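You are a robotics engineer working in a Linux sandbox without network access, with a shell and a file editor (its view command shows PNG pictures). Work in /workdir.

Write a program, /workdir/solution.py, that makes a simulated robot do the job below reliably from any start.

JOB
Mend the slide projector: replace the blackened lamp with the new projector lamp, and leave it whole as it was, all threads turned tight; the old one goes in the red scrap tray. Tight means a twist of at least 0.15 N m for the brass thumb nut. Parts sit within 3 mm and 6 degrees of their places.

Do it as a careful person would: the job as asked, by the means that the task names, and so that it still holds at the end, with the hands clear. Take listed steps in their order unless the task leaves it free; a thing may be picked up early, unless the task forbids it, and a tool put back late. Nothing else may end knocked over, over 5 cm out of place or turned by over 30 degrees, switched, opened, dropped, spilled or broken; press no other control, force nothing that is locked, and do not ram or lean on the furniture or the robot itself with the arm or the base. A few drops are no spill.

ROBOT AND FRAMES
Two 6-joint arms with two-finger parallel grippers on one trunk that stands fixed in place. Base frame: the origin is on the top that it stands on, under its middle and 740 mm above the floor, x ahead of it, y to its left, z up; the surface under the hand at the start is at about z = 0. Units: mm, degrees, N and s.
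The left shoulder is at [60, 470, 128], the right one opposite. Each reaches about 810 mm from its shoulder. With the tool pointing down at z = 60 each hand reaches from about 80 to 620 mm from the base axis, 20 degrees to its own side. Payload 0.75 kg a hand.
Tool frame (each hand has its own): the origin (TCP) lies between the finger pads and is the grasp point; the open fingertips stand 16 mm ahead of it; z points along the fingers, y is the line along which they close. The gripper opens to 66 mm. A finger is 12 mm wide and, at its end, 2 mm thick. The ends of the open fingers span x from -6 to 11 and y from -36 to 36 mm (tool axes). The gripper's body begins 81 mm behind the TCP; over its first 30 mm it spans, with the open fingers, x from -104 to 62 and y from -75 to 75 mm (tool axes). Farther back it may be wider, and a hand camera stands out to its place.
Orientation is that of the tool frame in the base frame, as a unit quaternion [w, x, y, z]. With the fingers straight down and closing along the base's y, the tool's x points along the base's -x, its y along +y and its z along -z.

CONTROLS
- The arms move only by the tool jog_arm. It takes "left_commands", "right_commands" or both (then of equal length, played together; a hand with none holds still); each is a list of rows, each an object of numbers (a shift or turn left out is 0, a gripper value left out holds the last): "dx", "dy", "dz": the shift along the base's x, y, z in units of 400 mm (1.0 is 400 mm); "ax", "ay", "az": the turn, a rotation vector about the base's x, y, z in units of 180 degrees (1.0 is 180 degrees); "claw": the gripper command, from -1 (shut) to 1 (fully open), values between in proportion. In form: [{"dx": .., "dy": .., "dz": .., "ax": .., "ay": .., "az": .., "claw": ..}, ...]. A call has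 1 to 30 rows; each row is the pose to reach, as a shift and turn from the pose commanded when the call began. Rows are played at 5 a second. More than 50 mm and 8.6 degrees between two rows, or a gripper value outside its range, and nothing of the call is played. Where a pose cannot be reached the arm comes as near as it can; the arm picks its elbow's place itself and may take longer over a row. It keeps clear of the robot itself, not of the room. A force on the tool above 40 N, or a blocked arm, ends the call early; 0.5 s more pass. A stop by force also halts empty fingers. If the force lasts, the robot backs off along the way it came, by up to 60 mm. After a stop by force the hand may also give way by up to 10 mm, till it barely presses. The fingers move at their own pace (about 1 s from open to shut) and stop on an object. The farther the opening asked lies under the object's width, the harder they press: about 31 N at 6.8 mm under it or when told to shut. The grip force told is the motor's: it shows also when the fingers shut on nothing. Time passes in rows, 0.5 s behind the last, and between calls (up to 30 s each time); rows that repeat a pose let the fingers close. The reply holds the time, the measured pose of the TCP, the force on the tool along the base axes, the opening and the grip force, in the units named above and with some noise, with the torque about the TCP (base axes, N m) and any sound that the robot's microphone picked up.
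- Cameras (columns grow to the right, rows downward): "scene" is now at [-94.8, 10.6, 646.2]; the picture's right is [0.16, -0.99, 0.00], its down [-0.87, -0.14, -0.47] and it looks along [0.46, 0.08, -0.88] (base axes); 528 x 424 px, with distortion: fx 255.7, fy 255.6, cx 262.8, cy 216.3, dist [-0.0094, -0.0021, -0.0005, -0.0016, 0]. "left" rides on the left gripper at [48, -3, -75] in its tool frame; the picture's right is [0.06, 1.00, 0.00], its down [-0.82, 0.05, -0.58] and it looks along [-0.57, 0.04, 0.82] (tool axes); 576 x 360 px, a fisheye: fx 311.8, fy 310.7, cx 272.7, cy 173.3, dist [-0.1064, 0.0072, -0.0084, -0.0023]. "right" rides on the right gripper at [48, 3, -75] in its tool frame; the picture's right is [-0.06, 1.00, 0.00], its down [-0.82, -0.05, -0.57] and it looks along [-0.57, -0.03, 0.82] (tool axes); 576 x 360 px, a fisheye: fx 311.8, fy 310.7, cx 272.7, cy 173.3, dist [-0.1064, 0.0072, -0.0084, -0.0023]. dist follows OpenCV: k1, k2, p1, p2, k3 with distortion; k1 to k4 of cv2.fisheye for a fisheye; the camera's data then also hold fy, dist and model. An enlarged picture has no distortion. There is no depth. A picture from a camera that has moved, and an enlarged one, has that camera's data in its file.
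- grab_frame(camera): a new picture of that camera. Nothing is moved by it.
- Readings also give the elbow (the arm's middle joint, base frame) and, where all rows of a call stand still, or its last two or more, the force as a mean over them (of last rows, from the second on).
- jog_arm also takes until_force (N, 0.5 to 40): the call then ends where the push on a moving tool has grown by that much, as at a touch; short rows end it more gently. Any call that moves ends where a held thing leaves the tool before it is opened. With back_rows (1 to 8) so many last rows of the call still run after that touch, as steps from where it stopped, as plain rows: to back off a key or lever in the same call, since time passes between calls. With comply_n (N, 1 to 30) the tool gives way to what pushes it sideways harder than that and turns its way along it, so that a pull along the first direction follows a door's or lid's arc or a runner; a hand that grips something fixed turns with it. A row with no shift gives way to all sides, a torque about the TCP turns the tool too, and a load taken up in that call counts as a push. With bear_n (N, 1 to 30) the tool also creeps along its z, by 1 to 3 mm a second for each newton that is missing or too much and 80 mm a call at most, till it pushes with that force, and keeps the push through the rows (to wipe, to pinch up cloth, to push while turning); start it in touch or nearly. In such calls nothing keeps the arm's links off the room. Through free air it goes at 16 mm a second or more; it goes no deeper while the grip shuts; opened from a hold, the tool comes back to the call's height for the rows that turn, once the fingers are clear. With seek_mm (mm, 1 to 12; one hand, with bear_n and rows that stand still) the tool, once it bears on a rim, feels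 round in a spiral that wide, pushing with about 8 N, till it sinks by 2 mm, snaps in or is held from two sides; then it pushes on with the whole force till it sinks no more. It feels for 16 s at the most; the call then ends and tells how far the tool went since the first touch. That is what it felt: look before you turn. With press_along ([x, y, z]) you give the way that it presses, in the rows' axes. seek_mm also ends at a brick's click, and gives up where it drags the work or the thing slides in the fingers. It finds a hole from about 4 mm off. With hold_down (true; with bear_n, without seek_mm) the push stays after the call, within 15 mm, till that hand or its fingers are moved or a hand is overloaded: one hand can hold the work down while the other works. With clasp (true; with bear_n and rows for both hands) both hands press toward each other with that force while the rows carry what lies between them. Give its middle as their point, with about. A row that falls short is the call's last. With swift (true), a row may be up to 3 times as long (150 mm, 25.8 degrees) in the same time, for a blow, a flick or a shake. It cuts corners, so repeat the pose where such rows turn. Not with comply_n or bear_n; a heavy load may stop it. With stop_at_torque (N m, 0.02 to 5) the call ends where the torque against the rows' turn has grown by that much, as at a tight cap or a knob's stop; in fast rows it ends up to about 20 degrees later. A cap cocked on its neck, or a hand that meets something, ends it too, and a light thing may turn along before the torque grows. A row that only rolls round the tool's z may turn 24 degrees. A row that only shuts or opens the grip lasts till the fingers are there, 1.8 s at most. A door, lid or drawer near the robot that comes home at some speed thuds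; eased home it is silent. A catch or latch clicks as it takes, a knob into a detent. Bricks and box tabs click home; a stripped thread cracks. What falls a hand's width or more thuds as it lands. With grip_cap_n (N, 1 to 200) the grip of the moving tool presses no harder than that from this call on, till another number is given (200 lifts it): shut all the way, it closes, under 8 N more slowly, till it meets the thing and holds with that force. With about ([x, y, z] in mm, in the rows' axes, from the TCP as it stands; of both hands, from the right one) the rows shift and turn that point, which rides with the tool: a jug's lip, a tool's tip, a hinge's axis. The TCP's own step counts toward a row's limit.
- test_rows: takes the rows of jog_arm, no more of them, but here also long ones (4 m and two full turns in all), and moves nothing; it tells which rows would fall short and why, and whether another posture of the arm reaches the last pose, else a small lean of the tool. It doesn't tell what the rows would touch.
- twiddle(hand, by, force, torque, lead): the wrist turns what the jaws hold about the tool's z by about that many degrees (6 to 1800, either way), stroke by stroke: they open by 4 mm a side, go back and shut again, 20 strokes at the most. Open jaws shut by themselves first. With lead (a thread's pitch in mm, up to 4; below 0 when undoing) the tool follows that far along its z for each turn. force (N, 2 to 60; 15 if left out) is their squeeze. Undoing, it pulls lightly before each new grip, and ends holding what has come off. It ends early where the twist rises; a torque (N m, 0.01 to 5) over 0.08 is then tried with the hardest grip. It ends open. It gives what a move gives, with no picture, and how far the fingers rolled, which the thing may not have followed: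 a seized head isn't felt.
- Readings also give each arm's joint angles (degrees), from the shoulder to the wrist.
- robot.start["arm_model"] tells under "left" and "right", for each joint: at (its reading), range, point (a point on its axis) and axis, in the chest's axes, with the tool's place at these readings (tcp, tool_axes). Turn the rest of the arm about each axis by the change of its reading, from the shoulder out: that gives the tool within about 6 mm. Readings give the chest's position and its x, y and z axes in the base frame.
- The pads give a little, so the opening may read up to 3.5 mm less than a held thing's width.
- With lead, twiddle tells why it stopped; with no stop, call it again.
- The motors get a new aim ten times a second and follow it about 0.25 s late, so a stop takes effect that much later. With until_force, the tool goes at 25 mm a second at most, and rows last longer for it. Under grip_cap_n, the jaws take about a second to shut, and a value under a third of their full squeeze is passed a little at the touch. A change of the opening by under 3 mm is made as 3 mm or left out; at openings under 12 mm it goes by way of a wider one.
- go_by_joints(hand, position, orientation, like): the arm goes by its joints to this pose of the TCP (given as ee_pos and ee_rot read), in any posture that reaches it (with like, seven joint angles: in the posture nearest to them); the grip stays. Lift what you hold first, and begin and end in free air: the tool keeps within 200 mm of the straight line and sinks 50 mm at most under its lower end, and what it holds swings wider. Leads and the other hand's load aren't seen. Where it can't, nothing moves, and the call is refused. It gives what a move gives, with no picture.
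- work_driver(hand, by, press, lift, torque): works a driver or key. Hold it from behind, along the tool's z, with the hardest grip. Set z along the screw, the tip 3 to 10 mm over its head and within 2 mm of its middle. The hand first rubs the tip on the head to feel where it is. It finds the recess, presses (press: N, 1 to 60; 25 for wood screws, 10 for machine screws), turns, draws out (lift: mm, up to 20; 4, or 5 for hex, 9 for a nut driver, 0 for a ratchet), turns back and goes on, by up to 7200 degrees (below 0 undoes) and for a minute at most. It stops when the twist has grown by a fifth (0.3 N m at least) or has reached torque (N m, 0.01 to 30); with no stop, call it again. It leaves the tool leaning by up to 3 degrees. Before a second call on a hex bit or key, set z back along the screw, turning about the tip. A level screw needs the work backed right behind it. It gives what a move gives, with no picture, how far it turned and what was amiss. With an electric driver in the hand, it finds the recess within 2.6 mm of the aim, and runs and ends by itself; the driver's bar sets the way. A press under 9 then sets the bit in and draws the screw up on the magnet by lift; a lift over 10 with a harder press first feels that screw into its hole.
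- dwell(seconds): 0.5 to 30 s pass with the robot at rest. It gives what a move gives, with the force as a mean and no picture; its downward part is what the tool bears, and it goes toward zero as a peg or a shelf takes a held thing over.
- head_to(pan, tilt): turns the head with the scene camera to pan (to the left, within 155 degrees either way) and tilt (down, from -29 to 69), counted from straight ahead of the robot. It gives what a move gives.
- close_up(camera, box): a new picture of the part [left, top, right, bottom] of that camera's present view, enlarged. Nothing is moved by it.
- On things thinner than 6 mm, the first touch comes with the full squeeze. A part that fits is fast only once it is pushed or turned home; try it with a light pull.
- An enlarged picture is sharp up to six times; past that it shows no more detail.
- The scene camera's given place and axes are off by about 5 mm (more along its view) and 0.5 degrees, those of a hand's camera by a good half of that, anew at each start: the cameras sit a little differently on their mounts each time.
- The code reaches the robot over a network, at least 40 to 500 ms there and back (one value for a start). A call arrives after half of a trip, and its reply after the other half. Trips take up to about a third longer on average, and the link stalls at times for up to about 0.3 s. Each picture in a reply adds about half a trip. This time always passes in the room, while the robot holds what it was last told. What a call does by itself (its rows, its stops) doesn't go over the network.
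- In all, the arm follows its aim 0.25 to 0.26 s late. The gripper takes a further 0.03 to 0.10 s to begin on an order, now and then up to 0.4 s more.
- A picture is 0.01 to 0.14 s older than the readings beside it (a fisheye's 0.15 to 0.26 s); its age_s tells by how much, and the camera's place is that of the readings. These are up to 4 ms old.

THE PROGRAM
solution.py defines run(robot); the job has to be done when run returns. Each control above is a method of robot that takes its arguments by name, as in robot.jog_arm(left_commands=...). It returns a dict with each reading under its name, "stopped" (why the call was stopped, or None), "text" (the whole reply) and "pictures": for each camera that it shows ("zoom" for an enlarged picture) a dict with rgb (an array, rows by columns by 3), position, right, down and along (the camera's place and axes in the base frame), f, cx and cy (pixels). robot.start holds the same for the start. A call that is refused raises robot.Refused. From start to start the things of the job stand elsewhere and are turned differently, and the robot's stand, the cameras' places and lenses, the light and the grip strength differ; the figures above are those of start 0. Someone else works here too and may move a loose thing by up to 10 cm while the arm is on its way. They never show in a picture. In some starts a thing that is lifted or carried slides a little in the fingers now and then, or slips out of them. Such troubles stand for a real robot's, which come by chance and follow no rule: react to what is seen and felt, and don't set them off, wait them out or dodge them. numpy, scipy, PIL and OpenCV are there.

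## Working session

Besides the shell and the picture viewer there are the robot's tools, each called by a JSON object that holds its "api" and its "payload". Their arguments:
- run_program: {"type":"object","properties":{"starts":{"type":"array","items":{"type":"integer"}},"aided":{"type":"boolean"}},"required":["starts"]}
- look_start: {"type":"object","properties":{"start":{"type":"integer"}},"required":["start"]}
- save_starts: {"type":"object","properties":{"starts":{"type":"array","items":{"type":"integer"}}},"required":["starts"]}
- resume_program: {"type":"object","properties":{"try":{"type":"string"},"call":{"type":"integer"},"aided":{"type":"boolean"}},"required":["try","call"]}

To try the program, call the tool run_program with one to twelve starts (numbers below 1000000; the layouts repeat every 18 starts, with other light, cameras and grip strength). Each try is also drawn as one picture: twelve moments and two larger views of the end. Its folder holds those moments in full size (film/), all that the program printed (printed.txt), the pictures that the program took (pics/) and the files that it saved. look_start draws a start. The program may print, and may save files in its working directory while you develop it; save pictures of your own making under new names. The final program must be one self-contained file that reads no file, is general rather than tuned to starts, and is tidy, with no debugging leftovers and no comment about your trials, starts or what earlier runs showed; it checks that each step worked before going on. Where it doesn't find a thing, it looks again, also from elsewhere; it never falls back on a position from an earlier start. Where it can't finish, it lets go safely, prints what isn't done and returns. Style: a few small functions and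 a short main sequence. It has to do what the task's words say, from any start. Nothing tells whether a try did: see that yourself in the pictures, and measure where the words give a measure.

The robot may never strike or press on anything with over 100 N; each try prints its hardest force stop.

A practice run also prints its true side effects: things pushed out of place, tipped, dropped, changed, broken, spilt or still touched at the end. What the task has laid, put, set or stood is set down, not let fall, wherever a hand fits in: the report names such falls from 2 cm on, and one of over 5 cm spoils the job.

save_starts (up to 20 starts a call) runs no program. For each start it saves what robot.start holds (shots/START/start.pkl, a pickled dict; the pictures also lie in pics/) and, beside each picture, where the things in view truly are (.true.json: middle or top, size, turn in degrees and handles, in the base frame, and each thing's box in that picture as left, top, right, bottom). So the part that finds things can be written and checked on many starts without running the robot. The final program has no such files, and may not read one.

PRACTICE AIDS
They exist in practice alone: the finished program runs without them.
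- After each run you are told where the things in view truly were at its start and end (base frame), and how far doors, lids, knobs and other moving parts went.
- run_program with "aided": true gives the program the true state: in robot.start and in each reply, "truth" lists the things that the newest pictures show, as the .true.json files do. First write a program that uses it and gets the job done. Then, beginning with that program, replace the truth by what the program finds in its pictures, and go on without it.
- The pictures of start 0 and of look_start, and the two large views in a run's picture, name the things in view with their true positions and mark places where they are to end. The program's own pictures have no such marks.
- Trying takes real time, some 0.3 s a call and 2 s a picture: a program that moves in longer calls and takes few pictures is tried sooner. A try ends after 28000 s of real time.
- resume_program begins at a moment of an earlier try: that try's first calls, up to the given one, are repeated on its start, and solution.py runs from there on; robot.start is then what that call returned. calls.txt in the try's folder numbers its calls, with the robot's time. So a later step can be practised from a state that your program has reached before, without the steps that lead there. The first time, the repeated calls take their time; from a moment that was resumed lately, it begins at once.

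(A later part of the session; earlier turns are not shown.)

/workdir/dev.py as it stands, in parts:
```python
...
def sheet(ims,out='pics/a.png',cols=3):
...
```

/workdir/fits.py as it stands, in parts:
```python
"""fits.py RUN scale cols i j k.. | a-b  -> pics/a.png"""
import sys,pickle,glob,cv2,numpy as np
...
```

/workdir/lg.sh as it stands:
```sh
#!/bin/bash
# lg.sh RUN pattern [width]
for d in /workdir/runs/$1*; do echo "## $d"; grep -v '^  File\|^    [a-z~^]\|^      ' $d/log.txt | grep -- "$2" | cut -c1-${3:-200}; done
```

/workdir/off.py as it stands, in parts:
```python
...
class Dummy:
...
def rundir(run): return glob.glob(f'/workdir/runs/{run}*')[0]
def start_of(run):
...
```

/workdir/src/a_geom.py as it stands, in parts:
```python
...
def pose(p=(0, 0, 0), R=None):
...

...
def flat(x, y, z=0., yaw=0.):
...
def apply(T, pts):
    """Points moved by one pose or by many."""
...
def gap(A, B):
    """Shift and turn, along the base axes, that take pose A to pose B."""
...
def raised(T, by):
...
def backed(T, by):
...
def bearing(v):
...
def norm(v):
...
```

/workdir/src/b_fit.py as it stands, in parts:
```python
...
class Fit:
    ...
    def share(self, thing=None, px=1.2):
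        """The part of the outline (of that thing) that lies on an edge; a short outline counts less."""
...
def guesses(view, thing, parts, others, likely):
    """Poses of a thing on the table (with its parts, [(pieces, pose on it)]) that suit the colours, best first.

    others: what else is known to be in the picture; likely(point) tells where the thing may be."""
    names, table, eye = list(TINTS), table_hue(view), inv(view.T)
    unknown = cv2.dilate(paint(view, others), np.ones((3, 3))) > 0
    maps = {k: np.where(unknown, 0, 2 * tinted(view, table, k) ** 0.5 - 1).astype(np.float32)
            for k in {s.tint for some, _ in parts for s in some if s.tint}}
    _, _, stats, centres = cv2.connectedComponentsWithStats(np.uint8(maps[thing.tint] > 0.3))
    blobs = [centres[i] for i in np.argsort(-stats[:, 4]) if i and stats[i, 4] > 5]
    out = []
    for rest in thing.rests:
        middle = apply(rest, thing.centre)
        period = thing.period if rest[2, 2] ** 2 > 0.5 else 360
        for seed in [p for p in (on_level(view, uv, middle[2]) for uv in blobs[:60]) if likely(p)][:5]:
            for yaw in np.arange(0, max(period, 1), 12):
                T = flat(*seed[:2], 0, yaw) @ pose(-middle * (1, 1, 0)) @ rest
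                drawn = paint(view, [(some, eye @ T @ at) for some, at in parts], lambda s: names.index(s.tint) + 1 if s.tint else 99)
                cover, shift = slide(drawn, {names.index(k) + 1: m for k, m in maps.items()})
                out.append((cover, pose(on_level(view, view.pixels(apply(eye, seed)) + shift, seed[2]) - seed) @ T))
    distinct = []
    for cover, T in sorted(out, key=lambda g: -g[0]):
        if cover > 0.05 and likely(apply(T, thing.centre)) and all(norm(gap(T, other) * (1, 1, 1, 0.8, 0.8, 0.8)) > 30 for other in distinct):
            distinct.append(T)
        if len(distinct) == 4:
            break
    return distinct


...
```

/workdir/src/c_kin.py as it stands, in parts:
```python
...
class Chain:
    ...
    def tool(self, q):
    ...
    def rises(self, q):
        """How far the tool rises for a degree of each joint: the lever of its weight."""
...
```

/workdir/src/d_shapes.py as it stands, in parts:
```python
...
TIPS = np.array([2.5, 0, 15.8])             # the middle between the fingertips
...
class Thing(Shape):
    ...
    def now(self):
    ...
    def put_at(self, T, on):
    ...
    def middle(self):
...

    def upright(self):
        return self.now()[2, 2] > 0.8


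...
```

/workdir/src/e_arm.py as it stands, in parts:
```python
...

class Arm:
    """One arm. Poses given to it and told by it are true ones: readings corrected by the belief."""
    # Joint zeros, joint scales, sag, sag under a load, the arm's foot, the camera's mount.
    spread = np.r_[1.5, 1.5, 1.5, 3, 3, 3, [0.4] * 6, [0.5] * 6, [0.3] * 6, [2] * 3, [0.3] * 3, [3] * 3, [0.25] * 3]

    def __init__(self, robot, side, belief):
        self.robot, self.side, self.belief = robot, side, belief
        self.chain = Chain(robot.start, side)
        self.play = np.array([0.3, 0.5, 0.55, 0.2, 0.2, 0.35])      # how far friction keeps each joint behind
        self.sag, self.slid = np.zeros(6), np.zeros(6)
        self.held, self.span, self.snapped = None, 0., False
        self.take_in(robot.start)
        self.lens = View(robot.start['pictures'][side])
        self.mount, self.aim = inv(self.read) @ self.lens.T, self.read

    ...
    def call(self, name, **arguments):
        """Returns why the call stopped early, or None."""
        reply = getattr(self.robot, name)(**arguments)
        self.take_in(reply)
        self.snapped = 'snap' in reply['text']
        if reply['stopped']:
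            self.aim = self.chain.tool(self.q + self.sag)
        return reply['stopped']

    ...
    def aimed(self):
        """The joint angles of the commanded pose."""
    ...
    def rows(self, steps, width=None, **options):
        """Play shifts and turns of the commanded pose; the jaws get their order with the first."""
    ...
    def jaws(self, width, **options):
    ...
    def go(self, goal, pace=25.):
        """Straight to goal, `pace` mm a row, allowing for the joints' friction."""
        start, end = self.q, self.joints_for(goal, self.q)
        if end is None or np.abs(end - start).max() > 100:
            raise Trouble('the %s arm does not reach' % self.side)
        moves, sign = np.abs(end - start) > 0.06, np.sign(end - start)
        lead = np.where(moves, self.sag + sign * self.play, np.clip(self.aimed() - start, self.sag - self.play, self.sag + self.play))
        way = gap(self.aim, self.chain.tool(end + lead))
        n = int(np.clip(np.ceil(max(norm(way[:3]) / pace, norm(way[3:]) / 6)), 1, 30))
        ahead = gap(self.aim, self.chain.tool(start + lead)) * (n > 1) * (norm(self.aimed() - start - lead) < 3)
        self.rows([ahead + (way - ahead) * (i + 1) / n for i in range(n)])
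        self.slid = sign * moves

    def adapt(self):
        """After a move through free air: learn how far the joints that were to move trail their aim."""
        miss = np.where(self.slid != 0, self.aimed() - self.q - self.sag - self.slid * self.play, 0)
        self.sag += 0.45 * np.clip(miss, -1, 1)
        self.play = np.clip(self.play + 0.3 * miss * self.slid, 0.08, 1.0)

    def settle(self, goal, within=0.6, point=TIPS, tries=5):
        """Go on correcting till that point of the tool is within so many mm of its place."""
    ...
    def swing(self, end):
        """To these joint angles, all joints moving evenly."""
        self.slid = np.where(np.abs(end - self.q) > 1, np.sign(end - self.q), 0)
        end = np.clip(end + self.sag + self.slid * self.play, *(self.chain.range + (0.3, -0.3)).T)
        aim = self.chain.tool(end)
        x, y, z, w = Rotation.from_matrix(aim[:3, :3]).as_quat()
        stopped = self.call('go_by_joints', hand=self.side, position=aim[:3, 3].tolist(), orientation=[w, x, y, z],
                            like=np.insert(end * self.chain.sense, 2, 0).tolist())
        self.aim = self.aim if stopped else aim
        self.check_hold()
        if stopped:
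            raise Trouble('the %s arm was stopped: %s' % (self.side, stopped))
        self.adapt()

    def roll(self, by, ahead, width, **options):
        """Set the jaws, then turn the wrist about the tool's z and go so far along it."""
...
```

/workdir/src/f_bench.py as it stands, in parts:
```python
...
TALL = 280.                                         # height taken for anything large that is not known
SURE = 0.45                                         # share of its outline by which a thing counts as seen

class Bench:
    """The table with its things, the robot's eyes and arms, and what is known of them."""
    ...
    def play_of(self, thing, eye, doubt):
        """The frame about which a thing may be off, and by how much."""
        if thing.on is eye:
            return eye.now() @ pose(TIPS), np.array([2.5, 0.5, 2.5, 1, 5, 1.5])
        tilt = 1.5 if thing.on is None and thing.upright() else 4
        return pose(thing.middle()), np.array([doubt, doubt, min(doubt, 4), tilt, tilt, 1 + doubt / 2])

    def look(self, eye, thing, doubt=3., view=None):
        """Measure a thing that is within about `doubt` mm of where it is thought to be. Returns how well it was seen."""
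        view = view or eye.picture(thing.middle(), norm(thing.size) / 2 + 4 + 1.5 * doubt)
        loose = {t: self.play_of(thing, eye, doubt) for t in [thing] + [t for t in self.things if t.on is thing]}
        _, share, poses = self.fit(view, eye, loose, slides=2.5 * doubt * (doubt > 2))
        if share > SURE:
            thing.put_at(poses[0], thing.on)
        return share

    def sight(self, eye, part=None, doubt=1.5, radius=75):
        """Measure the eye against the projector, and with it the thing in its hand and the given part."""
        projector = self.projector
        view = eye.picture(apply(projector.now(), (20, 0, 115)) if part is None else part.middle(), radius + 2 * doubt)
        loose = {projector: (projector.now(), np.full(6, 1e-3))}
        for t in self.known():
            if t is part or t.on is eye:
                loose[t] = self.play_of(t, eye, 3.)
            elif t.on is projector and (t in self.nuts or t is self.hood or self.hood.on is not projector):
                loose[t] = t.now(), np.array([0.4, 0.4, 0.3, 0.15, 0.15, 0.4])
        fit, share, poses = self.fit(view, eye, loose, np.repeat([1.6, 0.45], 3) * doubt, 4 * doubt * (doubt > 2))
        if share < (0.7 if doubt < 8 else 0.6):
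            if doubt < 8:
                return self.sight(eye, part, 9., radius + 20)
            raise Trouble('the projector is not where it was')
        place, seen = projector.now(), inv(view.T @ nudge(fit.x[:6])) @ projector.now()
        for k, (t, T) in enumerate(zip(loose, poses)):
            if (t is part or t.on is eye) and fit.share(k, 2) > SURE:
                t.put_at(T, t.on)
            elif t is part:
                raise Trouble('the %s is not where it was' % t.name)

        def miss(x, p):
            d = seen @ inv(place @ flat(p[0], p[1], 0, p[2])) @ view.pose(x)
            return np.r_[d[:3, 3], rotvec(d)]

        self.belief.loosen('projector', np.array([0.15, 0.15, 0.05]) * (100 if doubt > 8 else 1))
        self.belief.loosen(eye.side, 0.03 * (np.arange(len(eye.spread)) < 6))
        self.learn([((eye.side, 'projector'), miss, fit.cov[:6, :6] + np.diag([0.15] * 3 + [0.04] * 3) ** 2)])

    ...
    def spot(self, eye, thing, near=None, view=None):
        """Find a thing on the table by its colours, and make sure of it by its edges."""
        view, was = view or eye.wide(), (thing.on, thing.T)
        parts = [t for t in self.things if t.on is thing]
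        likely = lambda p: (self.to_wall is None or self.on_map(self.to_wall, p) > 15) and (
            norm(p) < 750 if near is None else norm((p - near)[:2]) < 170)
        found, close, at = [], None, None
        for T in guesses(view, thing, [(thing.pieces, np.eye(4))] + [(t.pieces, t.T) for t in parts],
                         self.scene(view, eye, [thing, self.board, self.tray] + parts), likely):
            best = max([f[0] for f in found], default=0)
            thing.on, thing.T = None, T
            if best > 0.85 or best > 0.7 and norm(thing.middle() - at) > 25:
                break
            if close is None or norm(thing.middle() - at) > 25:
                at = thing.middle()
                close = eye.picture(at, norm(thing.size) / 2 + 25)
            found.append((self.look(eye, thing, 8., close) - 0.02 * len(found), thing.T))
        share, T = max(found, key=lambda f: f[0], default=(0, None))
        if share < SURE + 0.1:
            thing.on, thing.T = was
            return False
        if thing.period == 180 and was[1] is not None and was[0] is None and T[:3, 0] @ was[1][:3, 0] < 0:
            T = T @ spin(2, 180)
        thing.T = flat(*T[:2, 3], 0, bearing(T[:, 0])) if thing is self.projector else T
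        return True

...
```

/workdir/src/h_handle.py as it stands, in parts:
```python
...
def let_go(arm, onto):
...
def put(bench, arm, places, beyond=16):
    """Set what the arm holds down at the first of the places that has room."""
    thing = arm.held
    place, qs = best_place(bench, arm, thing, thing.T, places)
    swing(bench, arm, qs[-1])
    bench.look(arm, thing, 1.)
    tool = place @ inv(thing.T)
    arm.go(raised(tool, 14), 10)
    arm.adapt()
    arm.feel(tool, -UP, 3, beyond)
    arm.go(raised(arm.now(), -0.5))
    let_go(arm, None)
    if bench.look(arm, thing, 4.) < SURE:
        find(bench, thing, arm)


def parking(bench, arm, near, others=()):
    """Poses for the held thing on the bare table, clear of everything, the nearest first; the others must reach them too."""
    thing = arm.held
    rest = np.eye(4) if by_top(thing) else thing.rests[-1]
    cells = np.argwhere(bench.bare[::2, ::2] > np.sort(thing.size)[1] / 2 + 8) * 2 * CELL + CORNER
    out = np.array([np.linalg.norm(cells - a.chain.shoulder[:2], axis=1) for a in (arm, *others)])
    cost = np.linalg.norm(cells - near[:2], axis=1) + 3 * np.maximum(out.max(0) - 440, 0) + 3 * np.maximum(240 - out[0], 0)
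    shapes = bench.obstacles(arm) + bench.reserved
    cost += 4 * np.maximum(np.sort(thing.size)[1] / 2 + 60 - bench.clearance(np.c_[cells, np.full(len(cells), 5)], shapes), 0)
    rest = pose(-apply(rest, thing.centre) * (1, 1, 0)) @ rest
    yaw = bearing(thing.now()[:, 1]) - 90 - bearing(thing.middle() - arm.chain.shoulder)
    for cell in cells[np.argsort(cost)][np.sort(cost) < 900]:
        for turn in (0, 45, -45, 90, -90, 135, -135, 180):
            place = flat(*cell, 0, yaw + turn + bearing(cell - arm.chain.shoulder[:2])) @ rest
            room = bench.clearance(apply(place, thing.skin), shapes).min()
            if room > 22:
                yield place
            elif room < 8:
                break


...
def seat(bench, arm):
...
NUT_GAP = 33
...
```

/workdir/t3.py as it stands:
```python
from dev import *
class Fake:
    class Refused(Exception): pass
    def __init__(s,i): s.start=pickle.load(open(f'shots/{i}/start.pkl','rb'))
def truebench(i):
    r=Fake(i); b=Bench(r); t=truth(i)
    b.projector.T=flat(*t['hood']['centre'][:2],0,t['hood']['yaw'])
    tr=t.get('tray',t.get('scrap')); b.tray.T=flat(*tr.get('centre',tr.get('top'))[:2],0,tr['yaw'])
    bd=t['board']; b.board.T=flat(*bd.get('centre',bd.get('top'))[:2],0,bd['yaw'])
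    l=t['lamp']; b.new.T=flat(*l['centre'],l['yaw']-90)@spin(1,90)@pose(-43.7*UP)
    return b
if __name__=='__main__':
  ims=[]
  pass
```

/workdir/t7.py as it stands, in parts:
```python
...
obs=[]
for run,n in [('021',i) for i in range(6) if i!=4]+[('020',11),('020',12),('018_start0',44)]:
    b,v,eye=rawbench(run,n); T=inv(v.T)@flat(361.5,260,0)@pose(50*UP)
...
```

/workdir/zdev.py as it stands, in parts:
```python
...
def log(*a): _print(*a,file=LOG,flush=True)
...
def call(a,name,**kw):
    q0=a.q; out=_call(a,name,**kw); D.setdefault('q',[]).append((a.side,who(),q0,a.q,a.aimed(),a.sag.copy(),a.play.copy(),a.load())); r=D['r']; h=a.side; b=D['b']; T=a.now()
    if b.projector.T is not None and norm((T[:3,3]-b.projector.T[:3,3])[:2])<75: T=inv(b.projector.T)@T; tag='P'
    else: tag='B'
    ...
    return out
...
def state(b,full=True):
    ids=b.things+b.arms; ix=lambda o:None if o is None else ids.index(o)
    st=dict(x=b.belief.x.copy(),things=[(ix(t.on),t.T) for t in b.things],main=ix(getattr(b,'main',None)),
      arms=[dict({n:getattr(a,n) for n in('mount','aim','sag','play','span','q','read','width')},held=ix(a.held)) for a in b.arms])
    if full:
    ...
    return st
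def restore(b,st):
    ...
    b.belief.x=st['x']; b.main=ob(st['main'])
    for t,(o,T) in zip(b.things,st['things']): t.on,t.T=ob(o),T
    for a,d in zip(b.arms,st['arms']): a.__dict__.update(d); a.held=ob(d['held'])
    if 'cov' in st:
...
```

```bash
cd /workdir; ./lg.sh 023 '' 165 | sed -n '/lower_in/,$p' | sed 's/<lower_in//' | cut -c1-150
```

```text
716.8 l swing<swing P[-55.6  17.1 292.4] ln[ 0.6 -0.7] j6 160 lag F[1.0, 0.5, -3.8] Mz-0.06 w22.8/18.4  
718.1 l swing<swing P[ -1.2  37.1 213. ] ln[-0.2 -0.8] j6 160 lag F[0.2, 0.0, 2.0] Mz0.01 w22.8/18.1  
719.1 l go<screw_on P[  0.3  37.8 206.7] ln[-0.2 -0.8] j6 160 lag[-0.5 -0.6  2.3 -0.1] F[0.9, -0.3, 1.5] Mz0.02 w22.8/18.4  
  FIT3 l sight<screw_on 0.71 n733 0.1s cam [ 0.3  0.8  1.3  0.5 -0.1 -0.1] | thumb nut 0.87 [ 0.1  0.  -0.1  0.  -0.6  0.1] | hood 0.68 [-0.   0.   0.
720.8 l go<settle P[  0.1  37.4 205.6] ln[ 0.4 -0.9] j6 159 lag[1.1 1.7 7.4 0.4] F[2.7, -6.8, 2.1] Mz0.03 w22.8/18.2  
721.9 l go<feel P[ -0.2  38.1 203.2] ln[ 0.6 -0.8] j6 160 lag[0.6 1.4 7.  0.5] F[2.8, -6.4, 0.5] Mz-0.07 w22.8/17.9  
723.5 l go<feel P[ -0.2  37.7 199.2] ln[ 0.7 -0.7] j6 160 lag[-2.  -1.6  1.8 -0.3] F[0.9, -0.6, 1.9] Mz-0.05 w22.8/18.1  
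724.5 l go<feel P[  0.1  38.2 195.5] ln[ 0.2 -0.9] j6 160 lag[-2.4 -1.3  2.5 -0.6] F[1.9, 0.1, 3.5] Mz0.03 w22.8/18.0  
725.7 l go<feel P[  0.1  38.1 195.4] ln[ 0.3 -0.6] j6 160 lag[-2.9 -0.   8.  -0.3] F[3.3, -5.6, 1.0] Mz-0.04 w22.8/18.1  
727.0 l go<feel<screw_on P[  0.1  38.1 195.5] ln[ 0.6 -0.6] j6 160 lag[-3.1 -0.1  6.1 -0.3] F[3.4, -4.6, 3.3] Mz0.09 w22.8/17.9  
729.0 l go<feel<screw_on P[  0.1  38.1 195.5] ln[ 0.8 -0.5] j6 160 lag[-2.6 -1.4 -1.8 -0.3] F[0.8, 1.6, 9.6] Mz0.09 w22.8/18.0  
732.9 l roll<tighten<screw_on P[  0.   38.4 193.6] ln[ 0.7 -0.5] j6 -160 lag[-2.9 -1.5 -0.7 -0.6] F[0.1, 2.5, 7.0] Mz0.12 w22.8/13.0  
  lag6 0.2
737.0 l roll<tighten<screw_on P[  1.1  36.6 189. ] ln[ 0.3 -0.9] j6 159 lag[-1.2 -0.4  3.9  0.3] F[1.0, -2.1, 1.4] Mz-0.06 w33.0/0.1  
  FIT4 l sight<tighten<screw_on 0.80 n453 0.1s cam [ 0.2  0.1  0.6  0.3 -0.   0.1] | thumb nut 1.00 [-0.7  0.7 -1.  -0.4 -0.4  0.1] | hood 0.72 [ 0.1 
nut [ -0.4   38.08 166.11]
738.6 l go<settle<tighten P[ -1.   37.7 194.7] ln[ 0.1 -0.1] j6 160 lag[-1.  -3.8 13.   0. ] F[0.6, 0.8, -2.8] Mz-0.06 w33.0/0.1  
739.8 l go<settle<tighten P[  0.7  37.8 195.5] ln[0.2 0.2] j6 160 lag[-0.5 -3.9  6.7  0.1] F[-1.7, 5.5, -2.1] Mz-0.07 w33.0/0.1  
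745.9 l roll<tighten<screw_on P[  0.9  38.6 194. ] ln[-0.4  0.3] j6 -159 lag[-1.2 -3.8  7.2 -1.1] F[0.4, 2.2, 0.9] Mz0.06 w23.1/11.0  
  lag6 0.92
749.9 l roll<tighten<screw_on P[  2.5  37.9 194.5] ln[-0.  0.] j6 160 lag[-0.5 -2.2  6.8  0.4] F[-0.6, -0.1, 0.3] Mz-0.05 w33.0/0.1  
751.0 l go<settle<tighten P[  0.5  37.3 193.6] ln[0.3 0. ] j6 160 lag[2.1 1.8 7.3 0.4] F[2.0, -4.7, 1.5] Mz-0.03 w33.0/0.0  
758.2 l roll<tighten<screw_on P[ -0.3  37.9 192.9] ln[0.2 0. ] j6 -159 lag[ 1.7  1.   7.1 -0.5] F[1.0, -5.4, -0.5] Mz0.07 w22.8/10.6  
  lag6 0.84
762.3 l roll<tighten<screw_on P[ -0.8  38.3 192.9] ln[0.1 0. ] j6 160 lag[1.3 0.5 7.1 0.9] F[0.7, -2.6, 0.1] Mz-0.08 w33.0/0.0  
769.1 l roll<tighten<screw_on P[ -0.7  37.4 192.4] ln[ 0.2 -0.2] j6 -159 lag[ 2.3  0.7  6.8 -0.1] F[0.8, -3.7, -0.8] Mz0.05 w23.1/11.8  
  lag6 0.42
773.1 l roll<tighten<screw_on P[ -1.4  38.6 192.3] ln[-0.  0.] j6 160 lag[ 1.1 -0.   6.8  0.7] F[0.7, -1.2, 0.1] Mz-0.06 w33.0/0.0  
  FIT5 l sight<tighten<screw_on 0.81 n509 0.1s cam [ 0.2  0.6  0.6  0.3 -0.1  0. ] | thumb nut 0.97 [-0.3  0.5  0.1 -0.2 -0.4  0.1] | hood 0.75 [ 0.1 
nut [ -0.5   37.87 163.51]
774.7 l go<settle<tighten P[  0.1  38.2 192.3] ln[ 0.2 -0.1] j6 160 lag[-1.5 -5.3  6.9 -0.6] F[-0.8, 5.6, -1.9] Mz0.02 w33.0/0.1  
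780.6 l roll<tighten<screw_on P[  0.9  38.7 191.6] ln[-0.2  0. ] j6 -160 lag[-1.9 -4.5  6.6 -0.7] F[-0.6, 4.7, 0.7] Mz0.06 w22.8/10.2  
  lag6 0.33
784.6 l roll<tighten<screw_on P[  3.3  37.2 191.9] ln[ 0.2 -0.1] j6 159 lag[-0.5 -2.1  6.4  0.7] F[-0.2, 1.4, 0.7] Mz-0.02 w33.0/0.1  
785.6 l go<settle<tighten P[  1.6  37.8 191.7] ln[0.  0.1] j6 160 lag[2.1 3.1 6.9 0.6] F[2.8, -5.5, 1.4] Mz-0.07 w33.0/0.0  
786.7 l go<settle<tighten P[ -0.4  38.5 191.5] ln[-0.  0.] j6 160 lag[1.  2.1 6.8 0.2] F[1.7, -6.3, 1.2] Mz0.03 w33.0/0.1  
793.1 l roll<tighten<screw_on P[ -0.1  38.2 191.1] ln[ 0.2 -0.4] j6 -115 lag[-0.  -1.2  6.9 -0.1] F[0.6, 0.2, -0.1] Mz-0.15 w23.1/12.6 stopped in row 
STOP the left arm was stopped: stopped in row 14 (left hand): the torque grew by the amount asked; the commanded pose is now the measured one time_s: 
left_ee_pos: [193.1, 166.2, 191.0]
left_ee_rot: [-0.024, 0.998, -0.045, 0.033]
left_force: [0.6, 0.2, -0.1]
left_ft_torque: [-0.04, -0.1, -0.15]
left_gripper_width: 23.1
left_finger_force: 12.6
left_joint angles: [69.1, -4.2, 0.0, 102.2, -4.7, 83.0, -115.4]
left_elbow: [73.1, 434.9, 432.1]
right_ee_pos: [275.3, -469.9, 345.2]
right_ee_rot: [0.047, -0.004, 0.999, 0.0]
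right_force: [0.6, 0.1, -0.8]
right_ft_torque: [0.03, 0.02, 0.02]
right_gripper_width: 44.4
right_finger_force: 0.0
right_joint angles: [0.0, -26.0, 0.0, 92.4, 0.0, 108.2, -0.5]
right_elbow: [-18.0, -469.9, 423.9]
left joints allow a turn about the tool's z of: [60.0, -290.0]
chest position: [-0.2, -0.1, 128.1]
chest axes: [[1.0, 0.0, 0.0], [0.0, 1.0, 0.0], [0.0, 0.0, 1.0]]
head pan, tilt: [9.2, 61.9]
stopped in row 14 (left hand): the torque grew by the amount asked; the commanded pose is now the measured one
794.4 l jaws<tighten<screw_on P[ -0.3  37.8 191.1] ln[ 0.2 -0.5] j6 -115 lag[ 0.4 -1.4  6.9 -0.7] F[0.7, -0.2, 0.0] Mz-0.07 w33.0/0.0  
  FIT6 l sight<tighten<screw_on 0.76 n526 0.1s cam [-0.3  0.3  1.1  0.2  0.3  0.1] | thumb nut 0.97 [-0.6 -0.1  0.  -0.5  0.5 -0. ] | hood 0.69 [ 0.1 
nut [  0.16  37.28 162.67]
796.6 l roll<tighten<screw_on P[ -1.4  37.8 191. ] ln[ 0.  -0.4] j6 -55 lag[ 0.4 -2.7  7.  -0.3] F[-0.3, 2.4, -1.7] Mz-0.02 w33.0/0.0  
797.8 l jaws<tighten<screw_on P[ -0.5  38.6 191.2] ln[ 0.1 -0.2] j6 -55 lag[-0.4 -1.8  6.7 -0.8] F[0.2, 1.9, -0.5] Mz0.0 w22.5/31.1  
798.8 l jaws<tighten<screw_on P[ -0.5  38.7 191.2] ln[ 0.1 -0.2] j6 -55 lag[-0.5 -1.8  6.7 -0.8] F[-0.9, 1.2, 0.4] Mz-0.01 w22.5/31.5  
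800.5 l tighten<screw_on<put_on P[ -0.5  38.7 191.2] ln[ 0.1 -0.2] j6 -55 lag[-0.5 -1.8  6.7 -1.4] F[-0.3, 1.9, 0.3] Mz0.08 w22.5/30.8  
  lag6 1.42 -54.84 [-0.06, -0.08, 0.08]
802.1 l tighten<screw_on<put_on P[ -0.5  38.7 191.3] ln[ 0.1 -0.4] j6 -56 lag[-0.5 -1.8  6.7 -1.4] F[-0.4, 1.3, -0.5] Mz0.13 w22.5/30.7  
  lag6 1.26 -55.7 [-0.04, -0.11, 0.13]
803.7 l tighten<screw_on<put_on P[ -0.5  38.7 191.3] ln[ 0.2 -0.3] j6 -56 lag[-0.5 -1.8  6.7 -1.4] F[-0.4, 0.2, -0.6] Mz0.15 w22.5/31.3  
  lag6 1.32 -56.35 [-0.07, -0.1, 0.15]
805.4 l tighten<screw_on<put_on P[ -0.5  38.7 191.3] ln[ 0.2 -0.3] j6 -57 lag[-0.5 -1.8  6.7 -1.6] F[1.2, 0.9, 0.1] Mz0.16 w22.5/31.2  
  lag6 1.49 -56.87 [-0.06, -0.09, 0.16]
807.0 l tighten<screw_on<put_on P[ -0.5  38.7 191.3] ln[ 0.1 -0.4] j6 -58 lag[-0.5 -1.8  6.7 -1.4] F[-0.3, 1.6, -0.7] Mz0.14 w22.5/30.4  
  lag6 1.32 -57.75 [-0.09, -0.08, 0.14]
808.6 l tighten<screw_on<put_on P[ -0.5  38.7 191.3] ln[ 0.1 -0.3] j6 -59 lag[-0.5 -1.8  6.7 -1.3] F[-0.6, 1.3, -0.1] Mz0.12 w22.5/30.9  
  lag6 1.2 -58.56 [-0.07, -0.1, 0.12]
810.2 l tighten<screw_on<put_on P[ -0.5  38.8 191.3] ln[ 0.1 -0.3] j6 -59 lag[-0.6 -1.8  6.7 -1.4] F[-0.7, 0.9, -0.2] Mz0.16 w22.5/30.9  
  lag6 1.28 -59.19 [-0.1, -0.14, 0.16]
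811.9 l tighten<screw_on<put_on P[ -0.4  38.8 191.3] ln[ 0.1 -0.4] j6 -60 lag[-0.6 -1.8  6.7 -1.4] F[-0.5, 0.9, 1.3] Mz0.17 w22.5/30.9  
  lag6 1.3 -59.86 [0.01, -0.08, 0.17]
813.5 l tighten<screw_on<put_on P[ -0.5  38.8 191.3] ln[ 0.2 -0.3] j6 -61 lag[-0.6 -1.8  6.7 -1.4] F[0.1, 1.3, 0.5] Mz0.15 w22.5/31.1  
  lag6 1.3 -60.56 [-0.05, -0.08, 0.15]
815.1 l tighten<screw_on<put_on P[ -0.4  38.8 191.3] ln[ 0.2 -0.4] j6 -61 lag[-0.6 -1.8  6.7 -1.5] F[-1.0, 0.9, 0.0] Mz0.17 w22.5/31.1  
  lag6 1.3 -61.26 [-0.07, -0.13, 0.17]
816.8 l tighten<screw_on<put_on P[ -0.4  38.8 191.3] ln[ 0.2 -0.4] j6 -62 lag[-0.6 -1.8  6.7 -1.7] F[0.9, 0.5, -0.2] Mz0.16 w22.5/30.6  
  lag6 1.49 -61.77 [-0.08, -0.07, 0.16]
818.4 l tighten<screw_on<put_on P[ -0.4  38.9 191.3] ln[ 0.2 -0.4] j6 -63 lag[-0.7 -1.8  6.7 -1.4] F[-0.1, -0.2, 0.5] Mz0.17 w22.5/31.0  
  lag6 1.26 -62.7 [-0.03, -0.08, 0.17]
820.1 l tighten<screw_on<put_on P[ -0.4  38.9 191.3] ln[ 0.1 -0.4] j6 -63 lag[-0.7 -1.8  6.7 -1.6] F[-0.3, 0.0, 2.2] Mz0.19 w22.5/31.0  
  lag6 1.39 -63.27 [0.0, -0.05, 0.19]
821.7 l tighten<screw_on<put_on P[ -0.4  38.9 191.3] ln[ 0.1 -0.4] j6 -64 lag[-0.7 -1.8  6.7 -1.6] F[0.1, 0.7, 1.2] Mz0.21 w22.5/30.9  
  lag6 1.43 -63.93 [0.03, -0.05, 0.21]
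823.1 l jaws<tighten<screw_on P[ -0.3  38.7 191.2] ln[ 0.1 -0.4] j6 -64 lag[-0.5 -1.7  6.8 -1.4] F[0.1, -0.4, 0.2] Mz0.05 w32.7/0.0  
824.8 l go<tighten<screw_on P[ -1.4  38.4 225.8] ln[ 0.3 -0.3] j6 -63 lag[-0.2 -2.3 13.5 -0.9] F[0.4, 0.8, -3.5] Mz-0.03 w32.7/0.1  
  FIT7 l sight<misfit<misfit 0.78 n490 0.1s cam [-0.5 -0.2  0.5  0.2 -0.   0.1] | thumb nut 0.96 [-0.5  0.2 -0.2  0.1 -0.2  0. ] | hood 0.82 [ 0.2  0.
MISFIT thumb nut [0.6 0.2] [-0.25 -0.44 -0.18  0.2   0.1   0.04]
CHECKPOINT 11 calls 541
PRINT Done.
END t 824.8 cpu 2
```

```bash
cd /workdir; cat > t8.py <<'E'
from off import *
import matplotlib; matplotlib.use('Agg'); import matplotlib.pyplot as plt
fig,ax=plt.subplots(2,3,figsize=(15,8))
b=Bench(Dummy(start_of('018_start0')))
Q=[r for run in sys.argv[1:] for r in pickle.load(open(rundir(run)+'/q.pkl','rb')) if r[0]=='left' and not any(k in r[1] for k in('seat<','feel<seat','tighten','roll','jaws'))]
for j in range(6):
    a=ax.flat[j]
    for side,w,q0,q,aim,sag,play,load in Q:
        d=q[j]-q0[j]; lever=b.arms[0].chain.rises(q)[j]*57.3
        x=lever if j in(1,2,4) else q[j]
        a.plot(x,aim[j]-q[j],'s' if load else 'o',ms=4,color='r' if d>.15 else 'b' if d<-.15 else '0.7')
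    a.set_title(f'j{j+1}'); a.grid(); a.set_ylim(-2.5,2.5)
plt.tight_layout(); plt.savefig('pics/a.png',dpi=80)
E
python3 t8.py 022 023
```

```text
Traceback (most recent call last):
  File "/workdir/t8.py", line 2, in <module>
    import matplotlib; matplotlib.use('Agg'); import matplotlib.pyplot as plt
    ^^^^^^^^^^^^^^^^^
ModuleNotFoundError: No module named 'matplotlib'
```

View /workdir/pics/a.png

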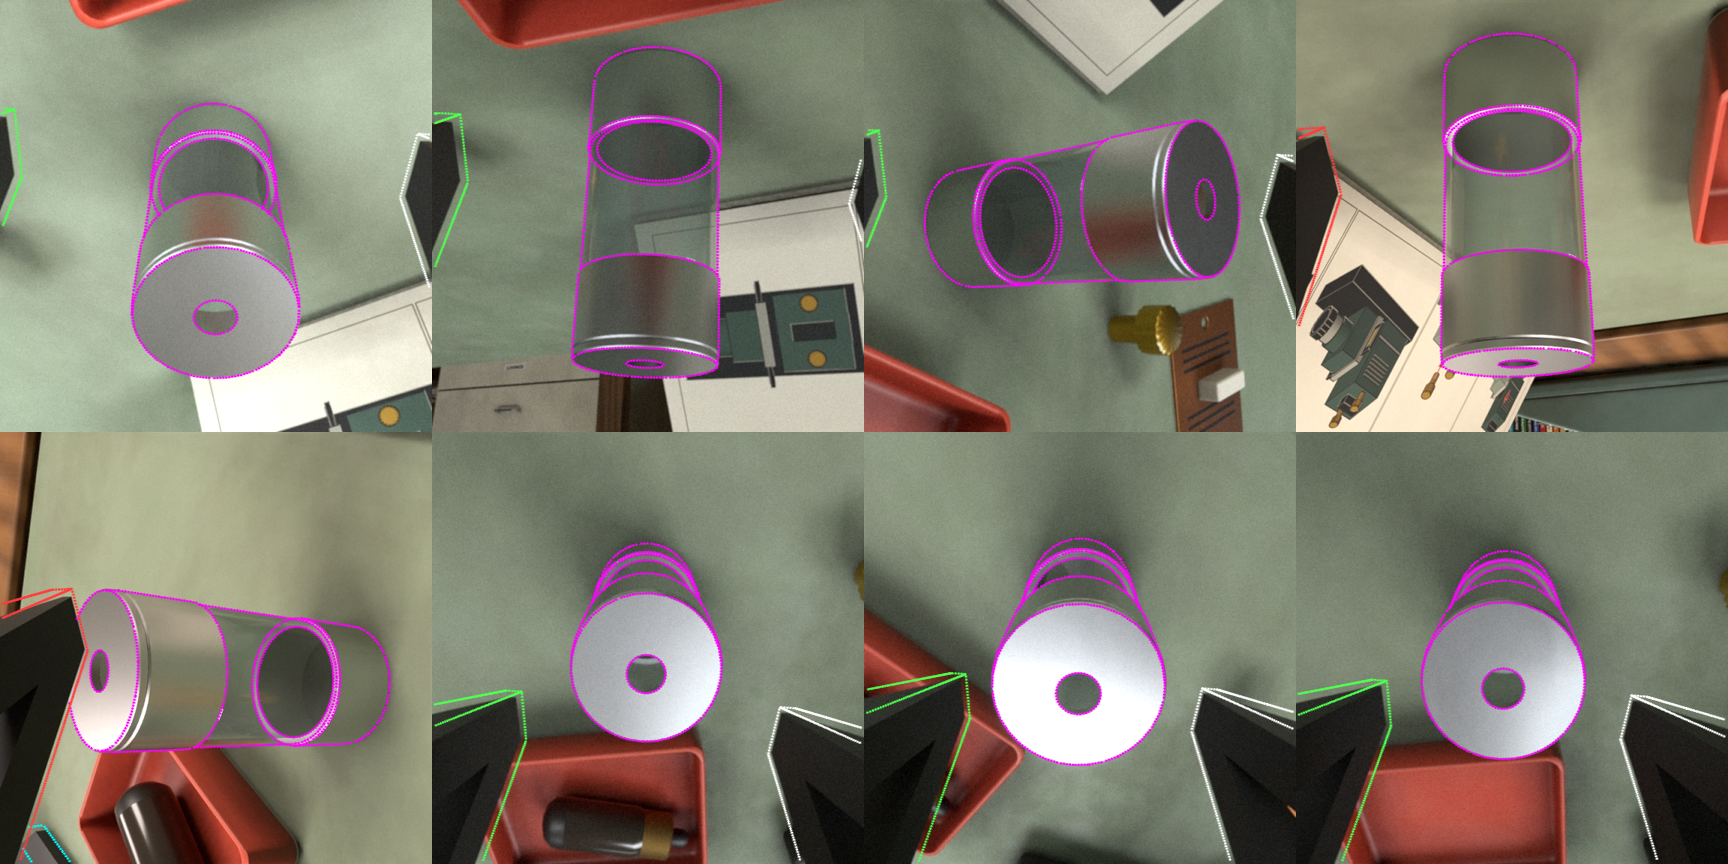

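```bash
cd /workdir; cat >> off.py <<'E'
def scatter(pts,title='',ylim=None,W=420,H=300):
    """pts: (x,y,rgb,size)"""
    im=np.full((H,W,3),255,np.uint8); xs=np.array([p[0] for p in pts]); ys=np.array([p[1] for p in pts])
    x0,x1=xs.min()-1e-3,xs.max()+1e-3; y0,y1=ylim or (ys.min()-1e-3,ys.max()+1e-3)
    P=lambda x,y:(int(35+(x-x0)/(x1-x0)*(W-45)),int(H-18-(y-y0)/(y1-y0)*(H-30)))
    for y in np.linspace(y0,y1,9): cv2.line(im,P(x0,y),P(x1,y),(220,220,220)); cv2.putText(im,f'{y:.2f}',(0,P(x0,y)[1]+3),0,.33,(0,0,0))
    for x in np.linspace(x0,x1,5): cv2.putText(im,f'{x:.0f}',(P(x,y0)[0]-12,H-4),0,.35,(0,0,0))
    for x,y,c,s in pts: cv2.circle(im,P(x,y),s,c,-1 if s<4 else 1,cv2.LINE_AA)
    cv2.putText(im,title,(40,12),0,.45,(0,0,0)); return im
E
cat > t8.py <<'E'
from off import *
b=Bench(Dummy(start_of('018_start0')))
Q=[r for run in sys.argv[2:] for r in pickle.load(open(rundir(run)+'/q.pkl','rb')) if r[0]==sys.argv[1] and not any(k in r[1] for k in('seat<','feel<seat','feel<put','tighten','roll','jaws','unscrew'))]
ims=[]
for j in range(6):
    pts=[]
    for side,w,q0,q,aim,sag,play,load in Q:
        d=q[j]-q0[j]; lever=b.arms[0].chain.rises(q)[j]*57.3
        pts.append((lever if j in(1,2,4) else q[j],aim[j]-q[j],(255,0,0) if d>.15 else (0,0,255) if d<-.15 else (190,190,190),4 if load else 3 if 'swing' in w[:6] else 2))
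    ims.append(scatter(pts,f'j{j+1}',(-2,2)))
sheet(ims)
E
python3 t8.py left 022 023
```

```text
(no output)
```

View /workdir/pics/a.png

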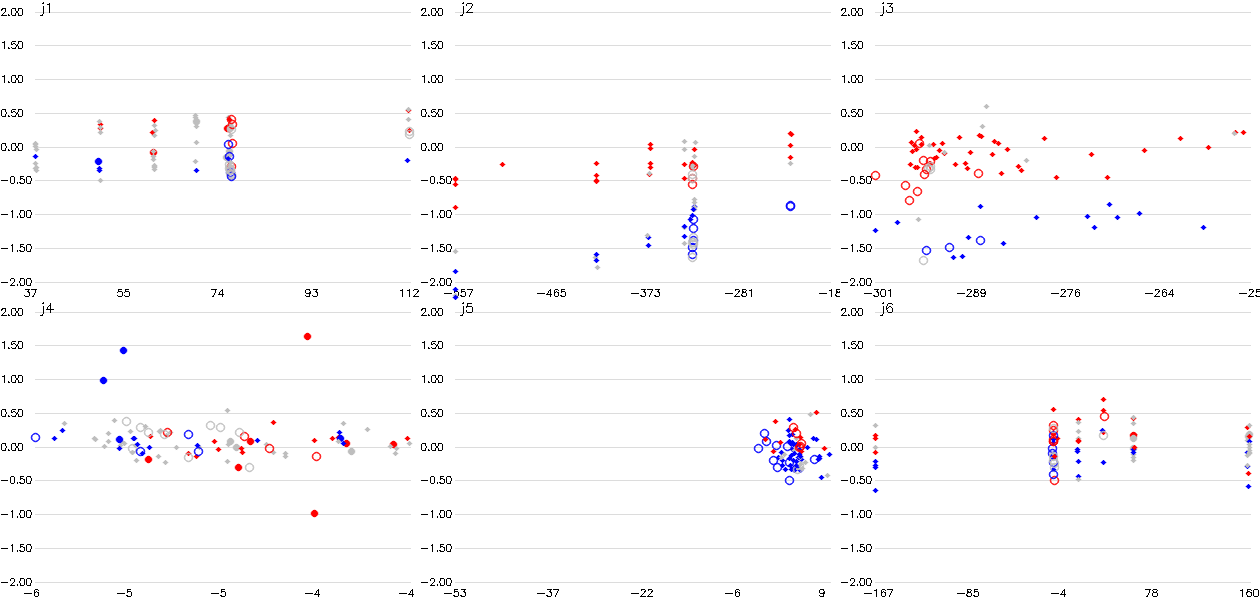

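```bash
cd /workdir; python3 - <<'E'
def sub(p,*pairs):
    s=open(p).read()
    for a,b in pairs:
        assert s.count(a)==1,(p,a,s.count(a))
        s=s.replace(a,b)
    open(p,'w').write(s)
open('ed.py','w').write('''def sub(p,*pairs):
    p='/workdir/'+p; s=open(p).read()
    for a,b in pairs:
        assert s.count(a)==1,(p,a,s.count(a))
        s=s.replace(a,b)
    open(p,'w').write(s)
''')
sub('src/e_arm.py',
("""class Arm:
""",'''class Lag:
    """How far each joint comes to rest behind its aim, learned as the arm moves.

    It is a sum of a constant, the sag under the arm's weight and under a load, and a friction that grows with the weight."""

    def __init__(self, chain):
        self.chain = chain
        self.gains = np.array([[0, 0, 0, 0.3, 0], [0, 0.6, 0.3, 0.35, 0.15], [0, 0.6, 0.3, 0.35, 0.15]] + [[0, 0.6, 0.6, 0.1, 0]] * 3)
        self.cov = np.array([np.diag([0.2, 0.4, 0.2, 0.15, 0.1]) ** 2] * 6)

    def terms(self, q, load, sign):
        lever, sign = self.chain.rises(q) / np.radians(300), np.broadcast_to(sign, 6)
        return np.column_stack([np.ones(6), lever, lever * load, sign, sign * np.abs(lever)])

    def __call__(self, q, load, sign):
        return (self.terms(q, load, sign) * self.gains).sum(1)

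    def learn(self, q, load, sign, lag):
        terms, miss = self.terms(q, load, sign), np.clip(lag - self(q, load, sign), -1, 1)
        for j in np.nonzero(sign)[0]:
            self.cov[j] += np.diag([0.06, 0, 0, 0.02, 0]) ** 2
            pull = self.cov[j] @ terms[j]
            gain = pull / (terms[j] @ pull + 0.13 ** 2)
            self.gains[j] += gain * miss[j]
            self.cov[j] -= np.outer(gain, pull)


class Arm:
'''),
("""        self.play = np.array([0.3, 0.5, 0.55, 0.2, 0.2, 0.35])      # how far friction keeps each joint behind
        self.sag, self.slid = np.zeros(6), np.zeros(6)
""","""        self.lag, self.slid = Lag(self.chain), np.zeros(6)
"""),
("self.aim = self.chain.tool(self.q + self.sag)","self.aim = self.chain.tool(self.q + self.lag(self.q, self.load(), 0))"),
("""        moves, sign = np.abs(end - start) > 0.06, np.sign(end - start)
        lead = np.where(moves, self.sag + sign * self.play, np.clip(self.aimed() - start, self.sag - self.play, self.sag + self.play))
""","""        self.slid = np.sign(end - start) * (np.abs(end - start) > 0.06)
        back, ahead, wanted = (self.lag(end, self.load(), sign) for sign in (-1, 1, self.slid))
        lead = np.where(self.slid, wanted, np.clip(self.aimed() - start, back, np.maximum(ahead, back)))
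"""),
("""        ahead = gap(self.aim, self.chain.tool(start + lead)) * (n > 1) * (norm(self.aimed() - start - lead) < 3)
        self.rows([ahead + (way - ahead) * (i + 1) / n for i in range(n)])
        self.slid = sign * moves
""","""        slack = gap(self.aim, self.chain.tool(start + lead)) * (n > 1) * (norm(self.aimed() - start - lead) < 3)
        self.rows([slack + (way - slack) * (i + 1) / n for i in range(n)])
"""),
("""        miss = np.where(self.slid != 0, self.aimed() - self.q - self.sag - self.slid * self.play, 0)
        self.sag += 0.45 * np.clip(miss, -1, 1)
        self.play = np.clip(self.play + 0.3 * miss * self.slid, 0.08, 1.0)
""","""        self.lag.learn(self.q, self.load(), self.slid, self.aimed() - self.q)
"""),
("end = np.clip(end + self.sag + self.slid * self.play,","end = np.clip(end + self.lag(end, self.load(), self.slid),"),
)
sub('src/f_bench.py',
("SURE = 0.45 ","SURE = 0.65 "),
("return eye.now() @ pose(TIPS), np.array([2.5, 0.5, 2.5, 1, 5, 1.5])","return eye.now() @ pose(TIPS), np.array([doubt + 1.5, 0.5, doubt + 1.5, 1, doubt + 4, 1.5])"),
("""        if share > SURE:
            thing.put_at(poses[0], thing.on)
""","""        if share < SURE + 0.1 and doubt < 5:
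            return self.look(eye, thing, 7.)
        if share > SURE:
            thing.put_at(poses[0], thing.on)
"""),
("loose[t] = self.play_of(t, eye, 3.)","loose[t] = self.play_of(t, eye, doubt if t.on is eye else 3.)"),
("fit.share(k, 2) > SURE:","fit.share(k, 2) > 0.6:"),
("        if share < SURE + 0.1:\n            thing.on, thing.T = was","        if share < SURE:\n            thing.on, thing.T = was"),
("found.append((self.look(eye, thing, 8., close) - 0.02 * len(found), thing.T))","found.append((self.look(eye, thing, 8., close), thing.T))"),
)
sub('src/d_shapes.py',
("""    def upright(self):
""","""    def resting(self, place, yaw, rest):
        \"\"\"Its pose on the table with its middle over that place.\"\"\"
        return flat(*place[:2], 0, yaw) @ pose(-apply(rest, self.centre) * (1, 1, 0)) @ rest

    def upright(self):
"""))
sub('src/b_fit.py',("T = flat(*seed[:2], 0, yaw) @ pose(-middle * (1, 1, 0)) @ rest","T = thing.resting(seed, yaw, rest)"))
sub('src/h_handle.py',
("    rest = pose(-apply(rest, thing.centre) * (1, 1, 0)) @ rest\n",""),
("place = flat(*cell, 0, yaw + turn + bearing(cell - arm.chain.shoulder[:2])) @ rest","place = thing.resting(cell, yaw + turn + bearing(cell - arm.chain.shoulder[:2]), rest)"),
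("""    let_go(arm, None)
""","""    let_go(arm, None)
    if not thing.upright():
        thing.T = thing.resting(thing.middle(), bearing(thing.T[:, 2]), thing.rests[-1])
"""))
sub('zdev.py',("a.sag.copy(),a.play.copy(),a.load()","a.lag(a.q,a.load(),a.slid),a.slid,a.load()"),
("'mount','aim','sag','play','span','q','read','width')},held=ix(a.held))","'mount','aim','span','q','read','width')},held=ix(a.held),lagm=(a.lag.gains.copy(),a.lag.cov.copy()))"),
("a.held=ob(d['held'])","a.held=ob(d['held']); a.lag.gains,a.lag.cov=d.get('lagm',(a.lag.gains,a.lag.cov))"))
E
cat > x3.py <<'E'

def tighten(bench, arm, nut, hold, sweep):
    for k in range(12):
        try:
            arm.roll(sweep, sweep / 360, 0, grip_cap_n=12, stop_at_torque=0.06)
        except Trouble as e:
            log('STOP',e); break
        nut.T = raised(nut.T, -min(sweep / 360, nut.T[2, 3] - nut.seat[2, 3]))
        arm.roll(-sweep, 0, NUT_GAP)
        if k in (0,3,6): bench.sight(arm,nut); log('nut',nut.T[:3,3]); nut.T = raised(nut.seat, max(nut.T[2, 3] - nut.seat[2, 3], 0))
        arm.settle(nut.now() @ hold.T, 1., (0, 0, 0), 3)
    arm.jaws(NUT_GAP); bench.sight(arm,nut); log('nut',nut.T[:3,3]); nut.T=nut.seat
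    arm.roll(-100 if arm.q[5]<0 else -0.1,0,NUT_GAP)
    arm.jaws(0,grip_cap_n=200); arm.jaws(0)
    z=arm.aim[:3,2]
    for i in range(20):
        arm.rows([np.r_[0,0,0,z*4]]*4)
        log('  lag6',(arm.q[5]-arm.aimed()[5]).round(2),arm.q[5].round(2),D['r'][arm.side+'_ft_torque'],D['r'].get('heard'))
        if D['r'][arm.side+'_ft_torque'][2]>0.6: break
    arm.jaws(NUT_GAP)
    arm.go(backed(arm.now(), 35), 12)
E
python3 mk.py raw=1 tries=2 x=x3.py; python3 fake.py pics/a.png 0 2>&1 | tail -3
```

```text
    for a in b.arms: a.play[:]=0
                     ^^^^^^
AttributeError: 'Arm' object has no attribute 'play'
```

```bash
cd /workdir; sed -i 's/for a in b.arms: a.play\[:\]=0/for a in b.arms: a.lag.gains[:]=0/' fake.py; cat fake.py | head -70; python3 fake.py pics/a.png 0 2>&1 | tail -3
```

```text
"""Kinematic dry run of the planner on the saved layouts."""
from t3 import *
import dev,traceback
class Kin(Fake):
    def __init__(s,i):
        super().__init__(i); s.n=0; s.b=None
        s.ch={k:Chain(s.start,k) for k in('left','right')}
        s.q={k:np.array(s.start[k+'_joint angles'])[s.ch[k].real]*s.ch[k].sense for k in s.ch}
        s.aim={k:s.ch[k].tool(s.q[k]) for k in s.ch}; s.w={k:66. for k in s.ch}; s.swings=0
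    def reply(s):
        r={'stopped':None}; s.n+=1
        for k,c in s.ch.items():
            T=c.tool(s.q[k]); x,y,z,w=Rotation.from_matrix(T[:3,:3]).as_quat()
            r.update({k+'_ee_pos':T[:3,3],k+'_ee_rot':[w,x,y,z],k+'_force':[0,0,0],k+'_ft_torque':[0,0,0],k+'_gripper_width':s.w[k],k+'_joint angles':np.insert(s.q[k]*c.sense,2,0)})
        return r
    def jog_arm(s,**kw):
        k='left' if 'left_commands' in kw else 'right'; rows=kw[k+'_commands']; A=s.aim[k]; prev=np.zeros(6)
        assert 1<=len(rows)<=30
        for r in rows:
            v=np.array([r['dx']*400,r['dy']*400,r['dz']*400,r['ax']*180,r['ay']*180,r['az']*180])
            assert norm((v-prev)[:3])<50; prev=v
            s.aim[k]=moved(A,v); s.q[k]=s.ch[k].near(s.aim[k],s.q[k]);  s.q[k]=s.ch[k].near(s.aim[k],s.q[k])
            if 'claw' in r: s.w[k]=max((r['claw']+1)*33,s.want if r['claw']==-1 else 0)
        return s.reply()
    def go_by_joints(s,hand,position,orientation,like):
        s.q[hand]=np.array(like)[s.ch[hand].real]*s.ch[hand].sense; s.aim[hand]=s.ch[hand].tool(s.q[hand]); s.swings+=1; return s.reply()
G=dev.__dict__
og=Arm.grasp
def grasp(a,t,w): a.robot.want=w; return og(a,t,w)
Arm.grasp=grasp
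Arm.adapt=lambda a:None
of=Arm.feel
Arm.feel=lambda a,goal,way,give,beyond=0,step=0:(a.go(goal),0)[1]
Bench.look=lambda *a,**k:1.
Bench.sight=lambda *a,**k:None
Bench.sight_fingers=lambda *a,**k:None
Bench.spot=lambda *a,**k:True
Head.wide=lambda h:h.lens
def tighten_(bench,arm,nut,hold,sweep):
    nut.T=nut.seat; arm.jaws(33); arm.go(backed(arm.now(),40))
G['tighten']=tighten_
oc=choose; LOG=[]
def choose_(options,rate,what):
    n=[0]; best=[-99]
    def r(o):
        n[0]+=1; x=rate(o)
        if x: best[0]=max(best[0],x[0])
        return x
    try: return oc(options,r,what)
    finally:
        if -99<best[0]<0 and n[0]>8: LOG.append(f'{what[:24]}:{n[0]}/{best[0]:.0f}')
G['choose']=choose_
def dry(i,draw=False):
    r=Kin(i); r.want=23.4; tb=truebench(i); b=Bench(r)
    for a in b.arms: a.lag.gains[:]=0
    for t,u in zip(b.things,tb.things): t.T=u.T
    t0=time.time(); LOG.clear(); im=None
    try:
        for what,f,args in steps_of(b):
            r.want=23.4; f(b,*args)
            if f is throw_out or (f is take_off and args[0] is b.chimney): im=plan_picture(b)
        res='ok'
    except Trouble as e: print(''.join(traceback.format_tb(e.__traceback__)[-3:])); res=f'FAIL {what}: {e}'; im=plan_picture(b)
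    print(i,b.main.side,res,'calls',r.n,'swings',r.swings,'t',round(time.time()-t0),[l for l in LOG],flush=True)
    return im
def plan_picture(b):
    im=cv2.resize(np.dstack([b.to_wall==0,b.bare>0,b.bare*0]).astype(np.uint8)*100,None,fx=3,fy=3,interpolation=0)
    def dr(s,T,c):
        for lo,hi in s.boxes:
            p=(apply(T,list(product(*zip(lo,hi))))[:,:2]-CORNER)/CELL*3+1
    self.snapped = 'snap' in reply['text']
                             ~~~~~^^^^^^^^
KeyError: 'text'
```

```bash
cd /workdir; sed -i "s/r={'stopped':None}/r={'stopped':None,'text':''}/" fake.py; python3 fake.py pics/a.png 0 2>&1 | tail -3
```

```text
0 left ok calls 278 swings 64 t 4 []
```

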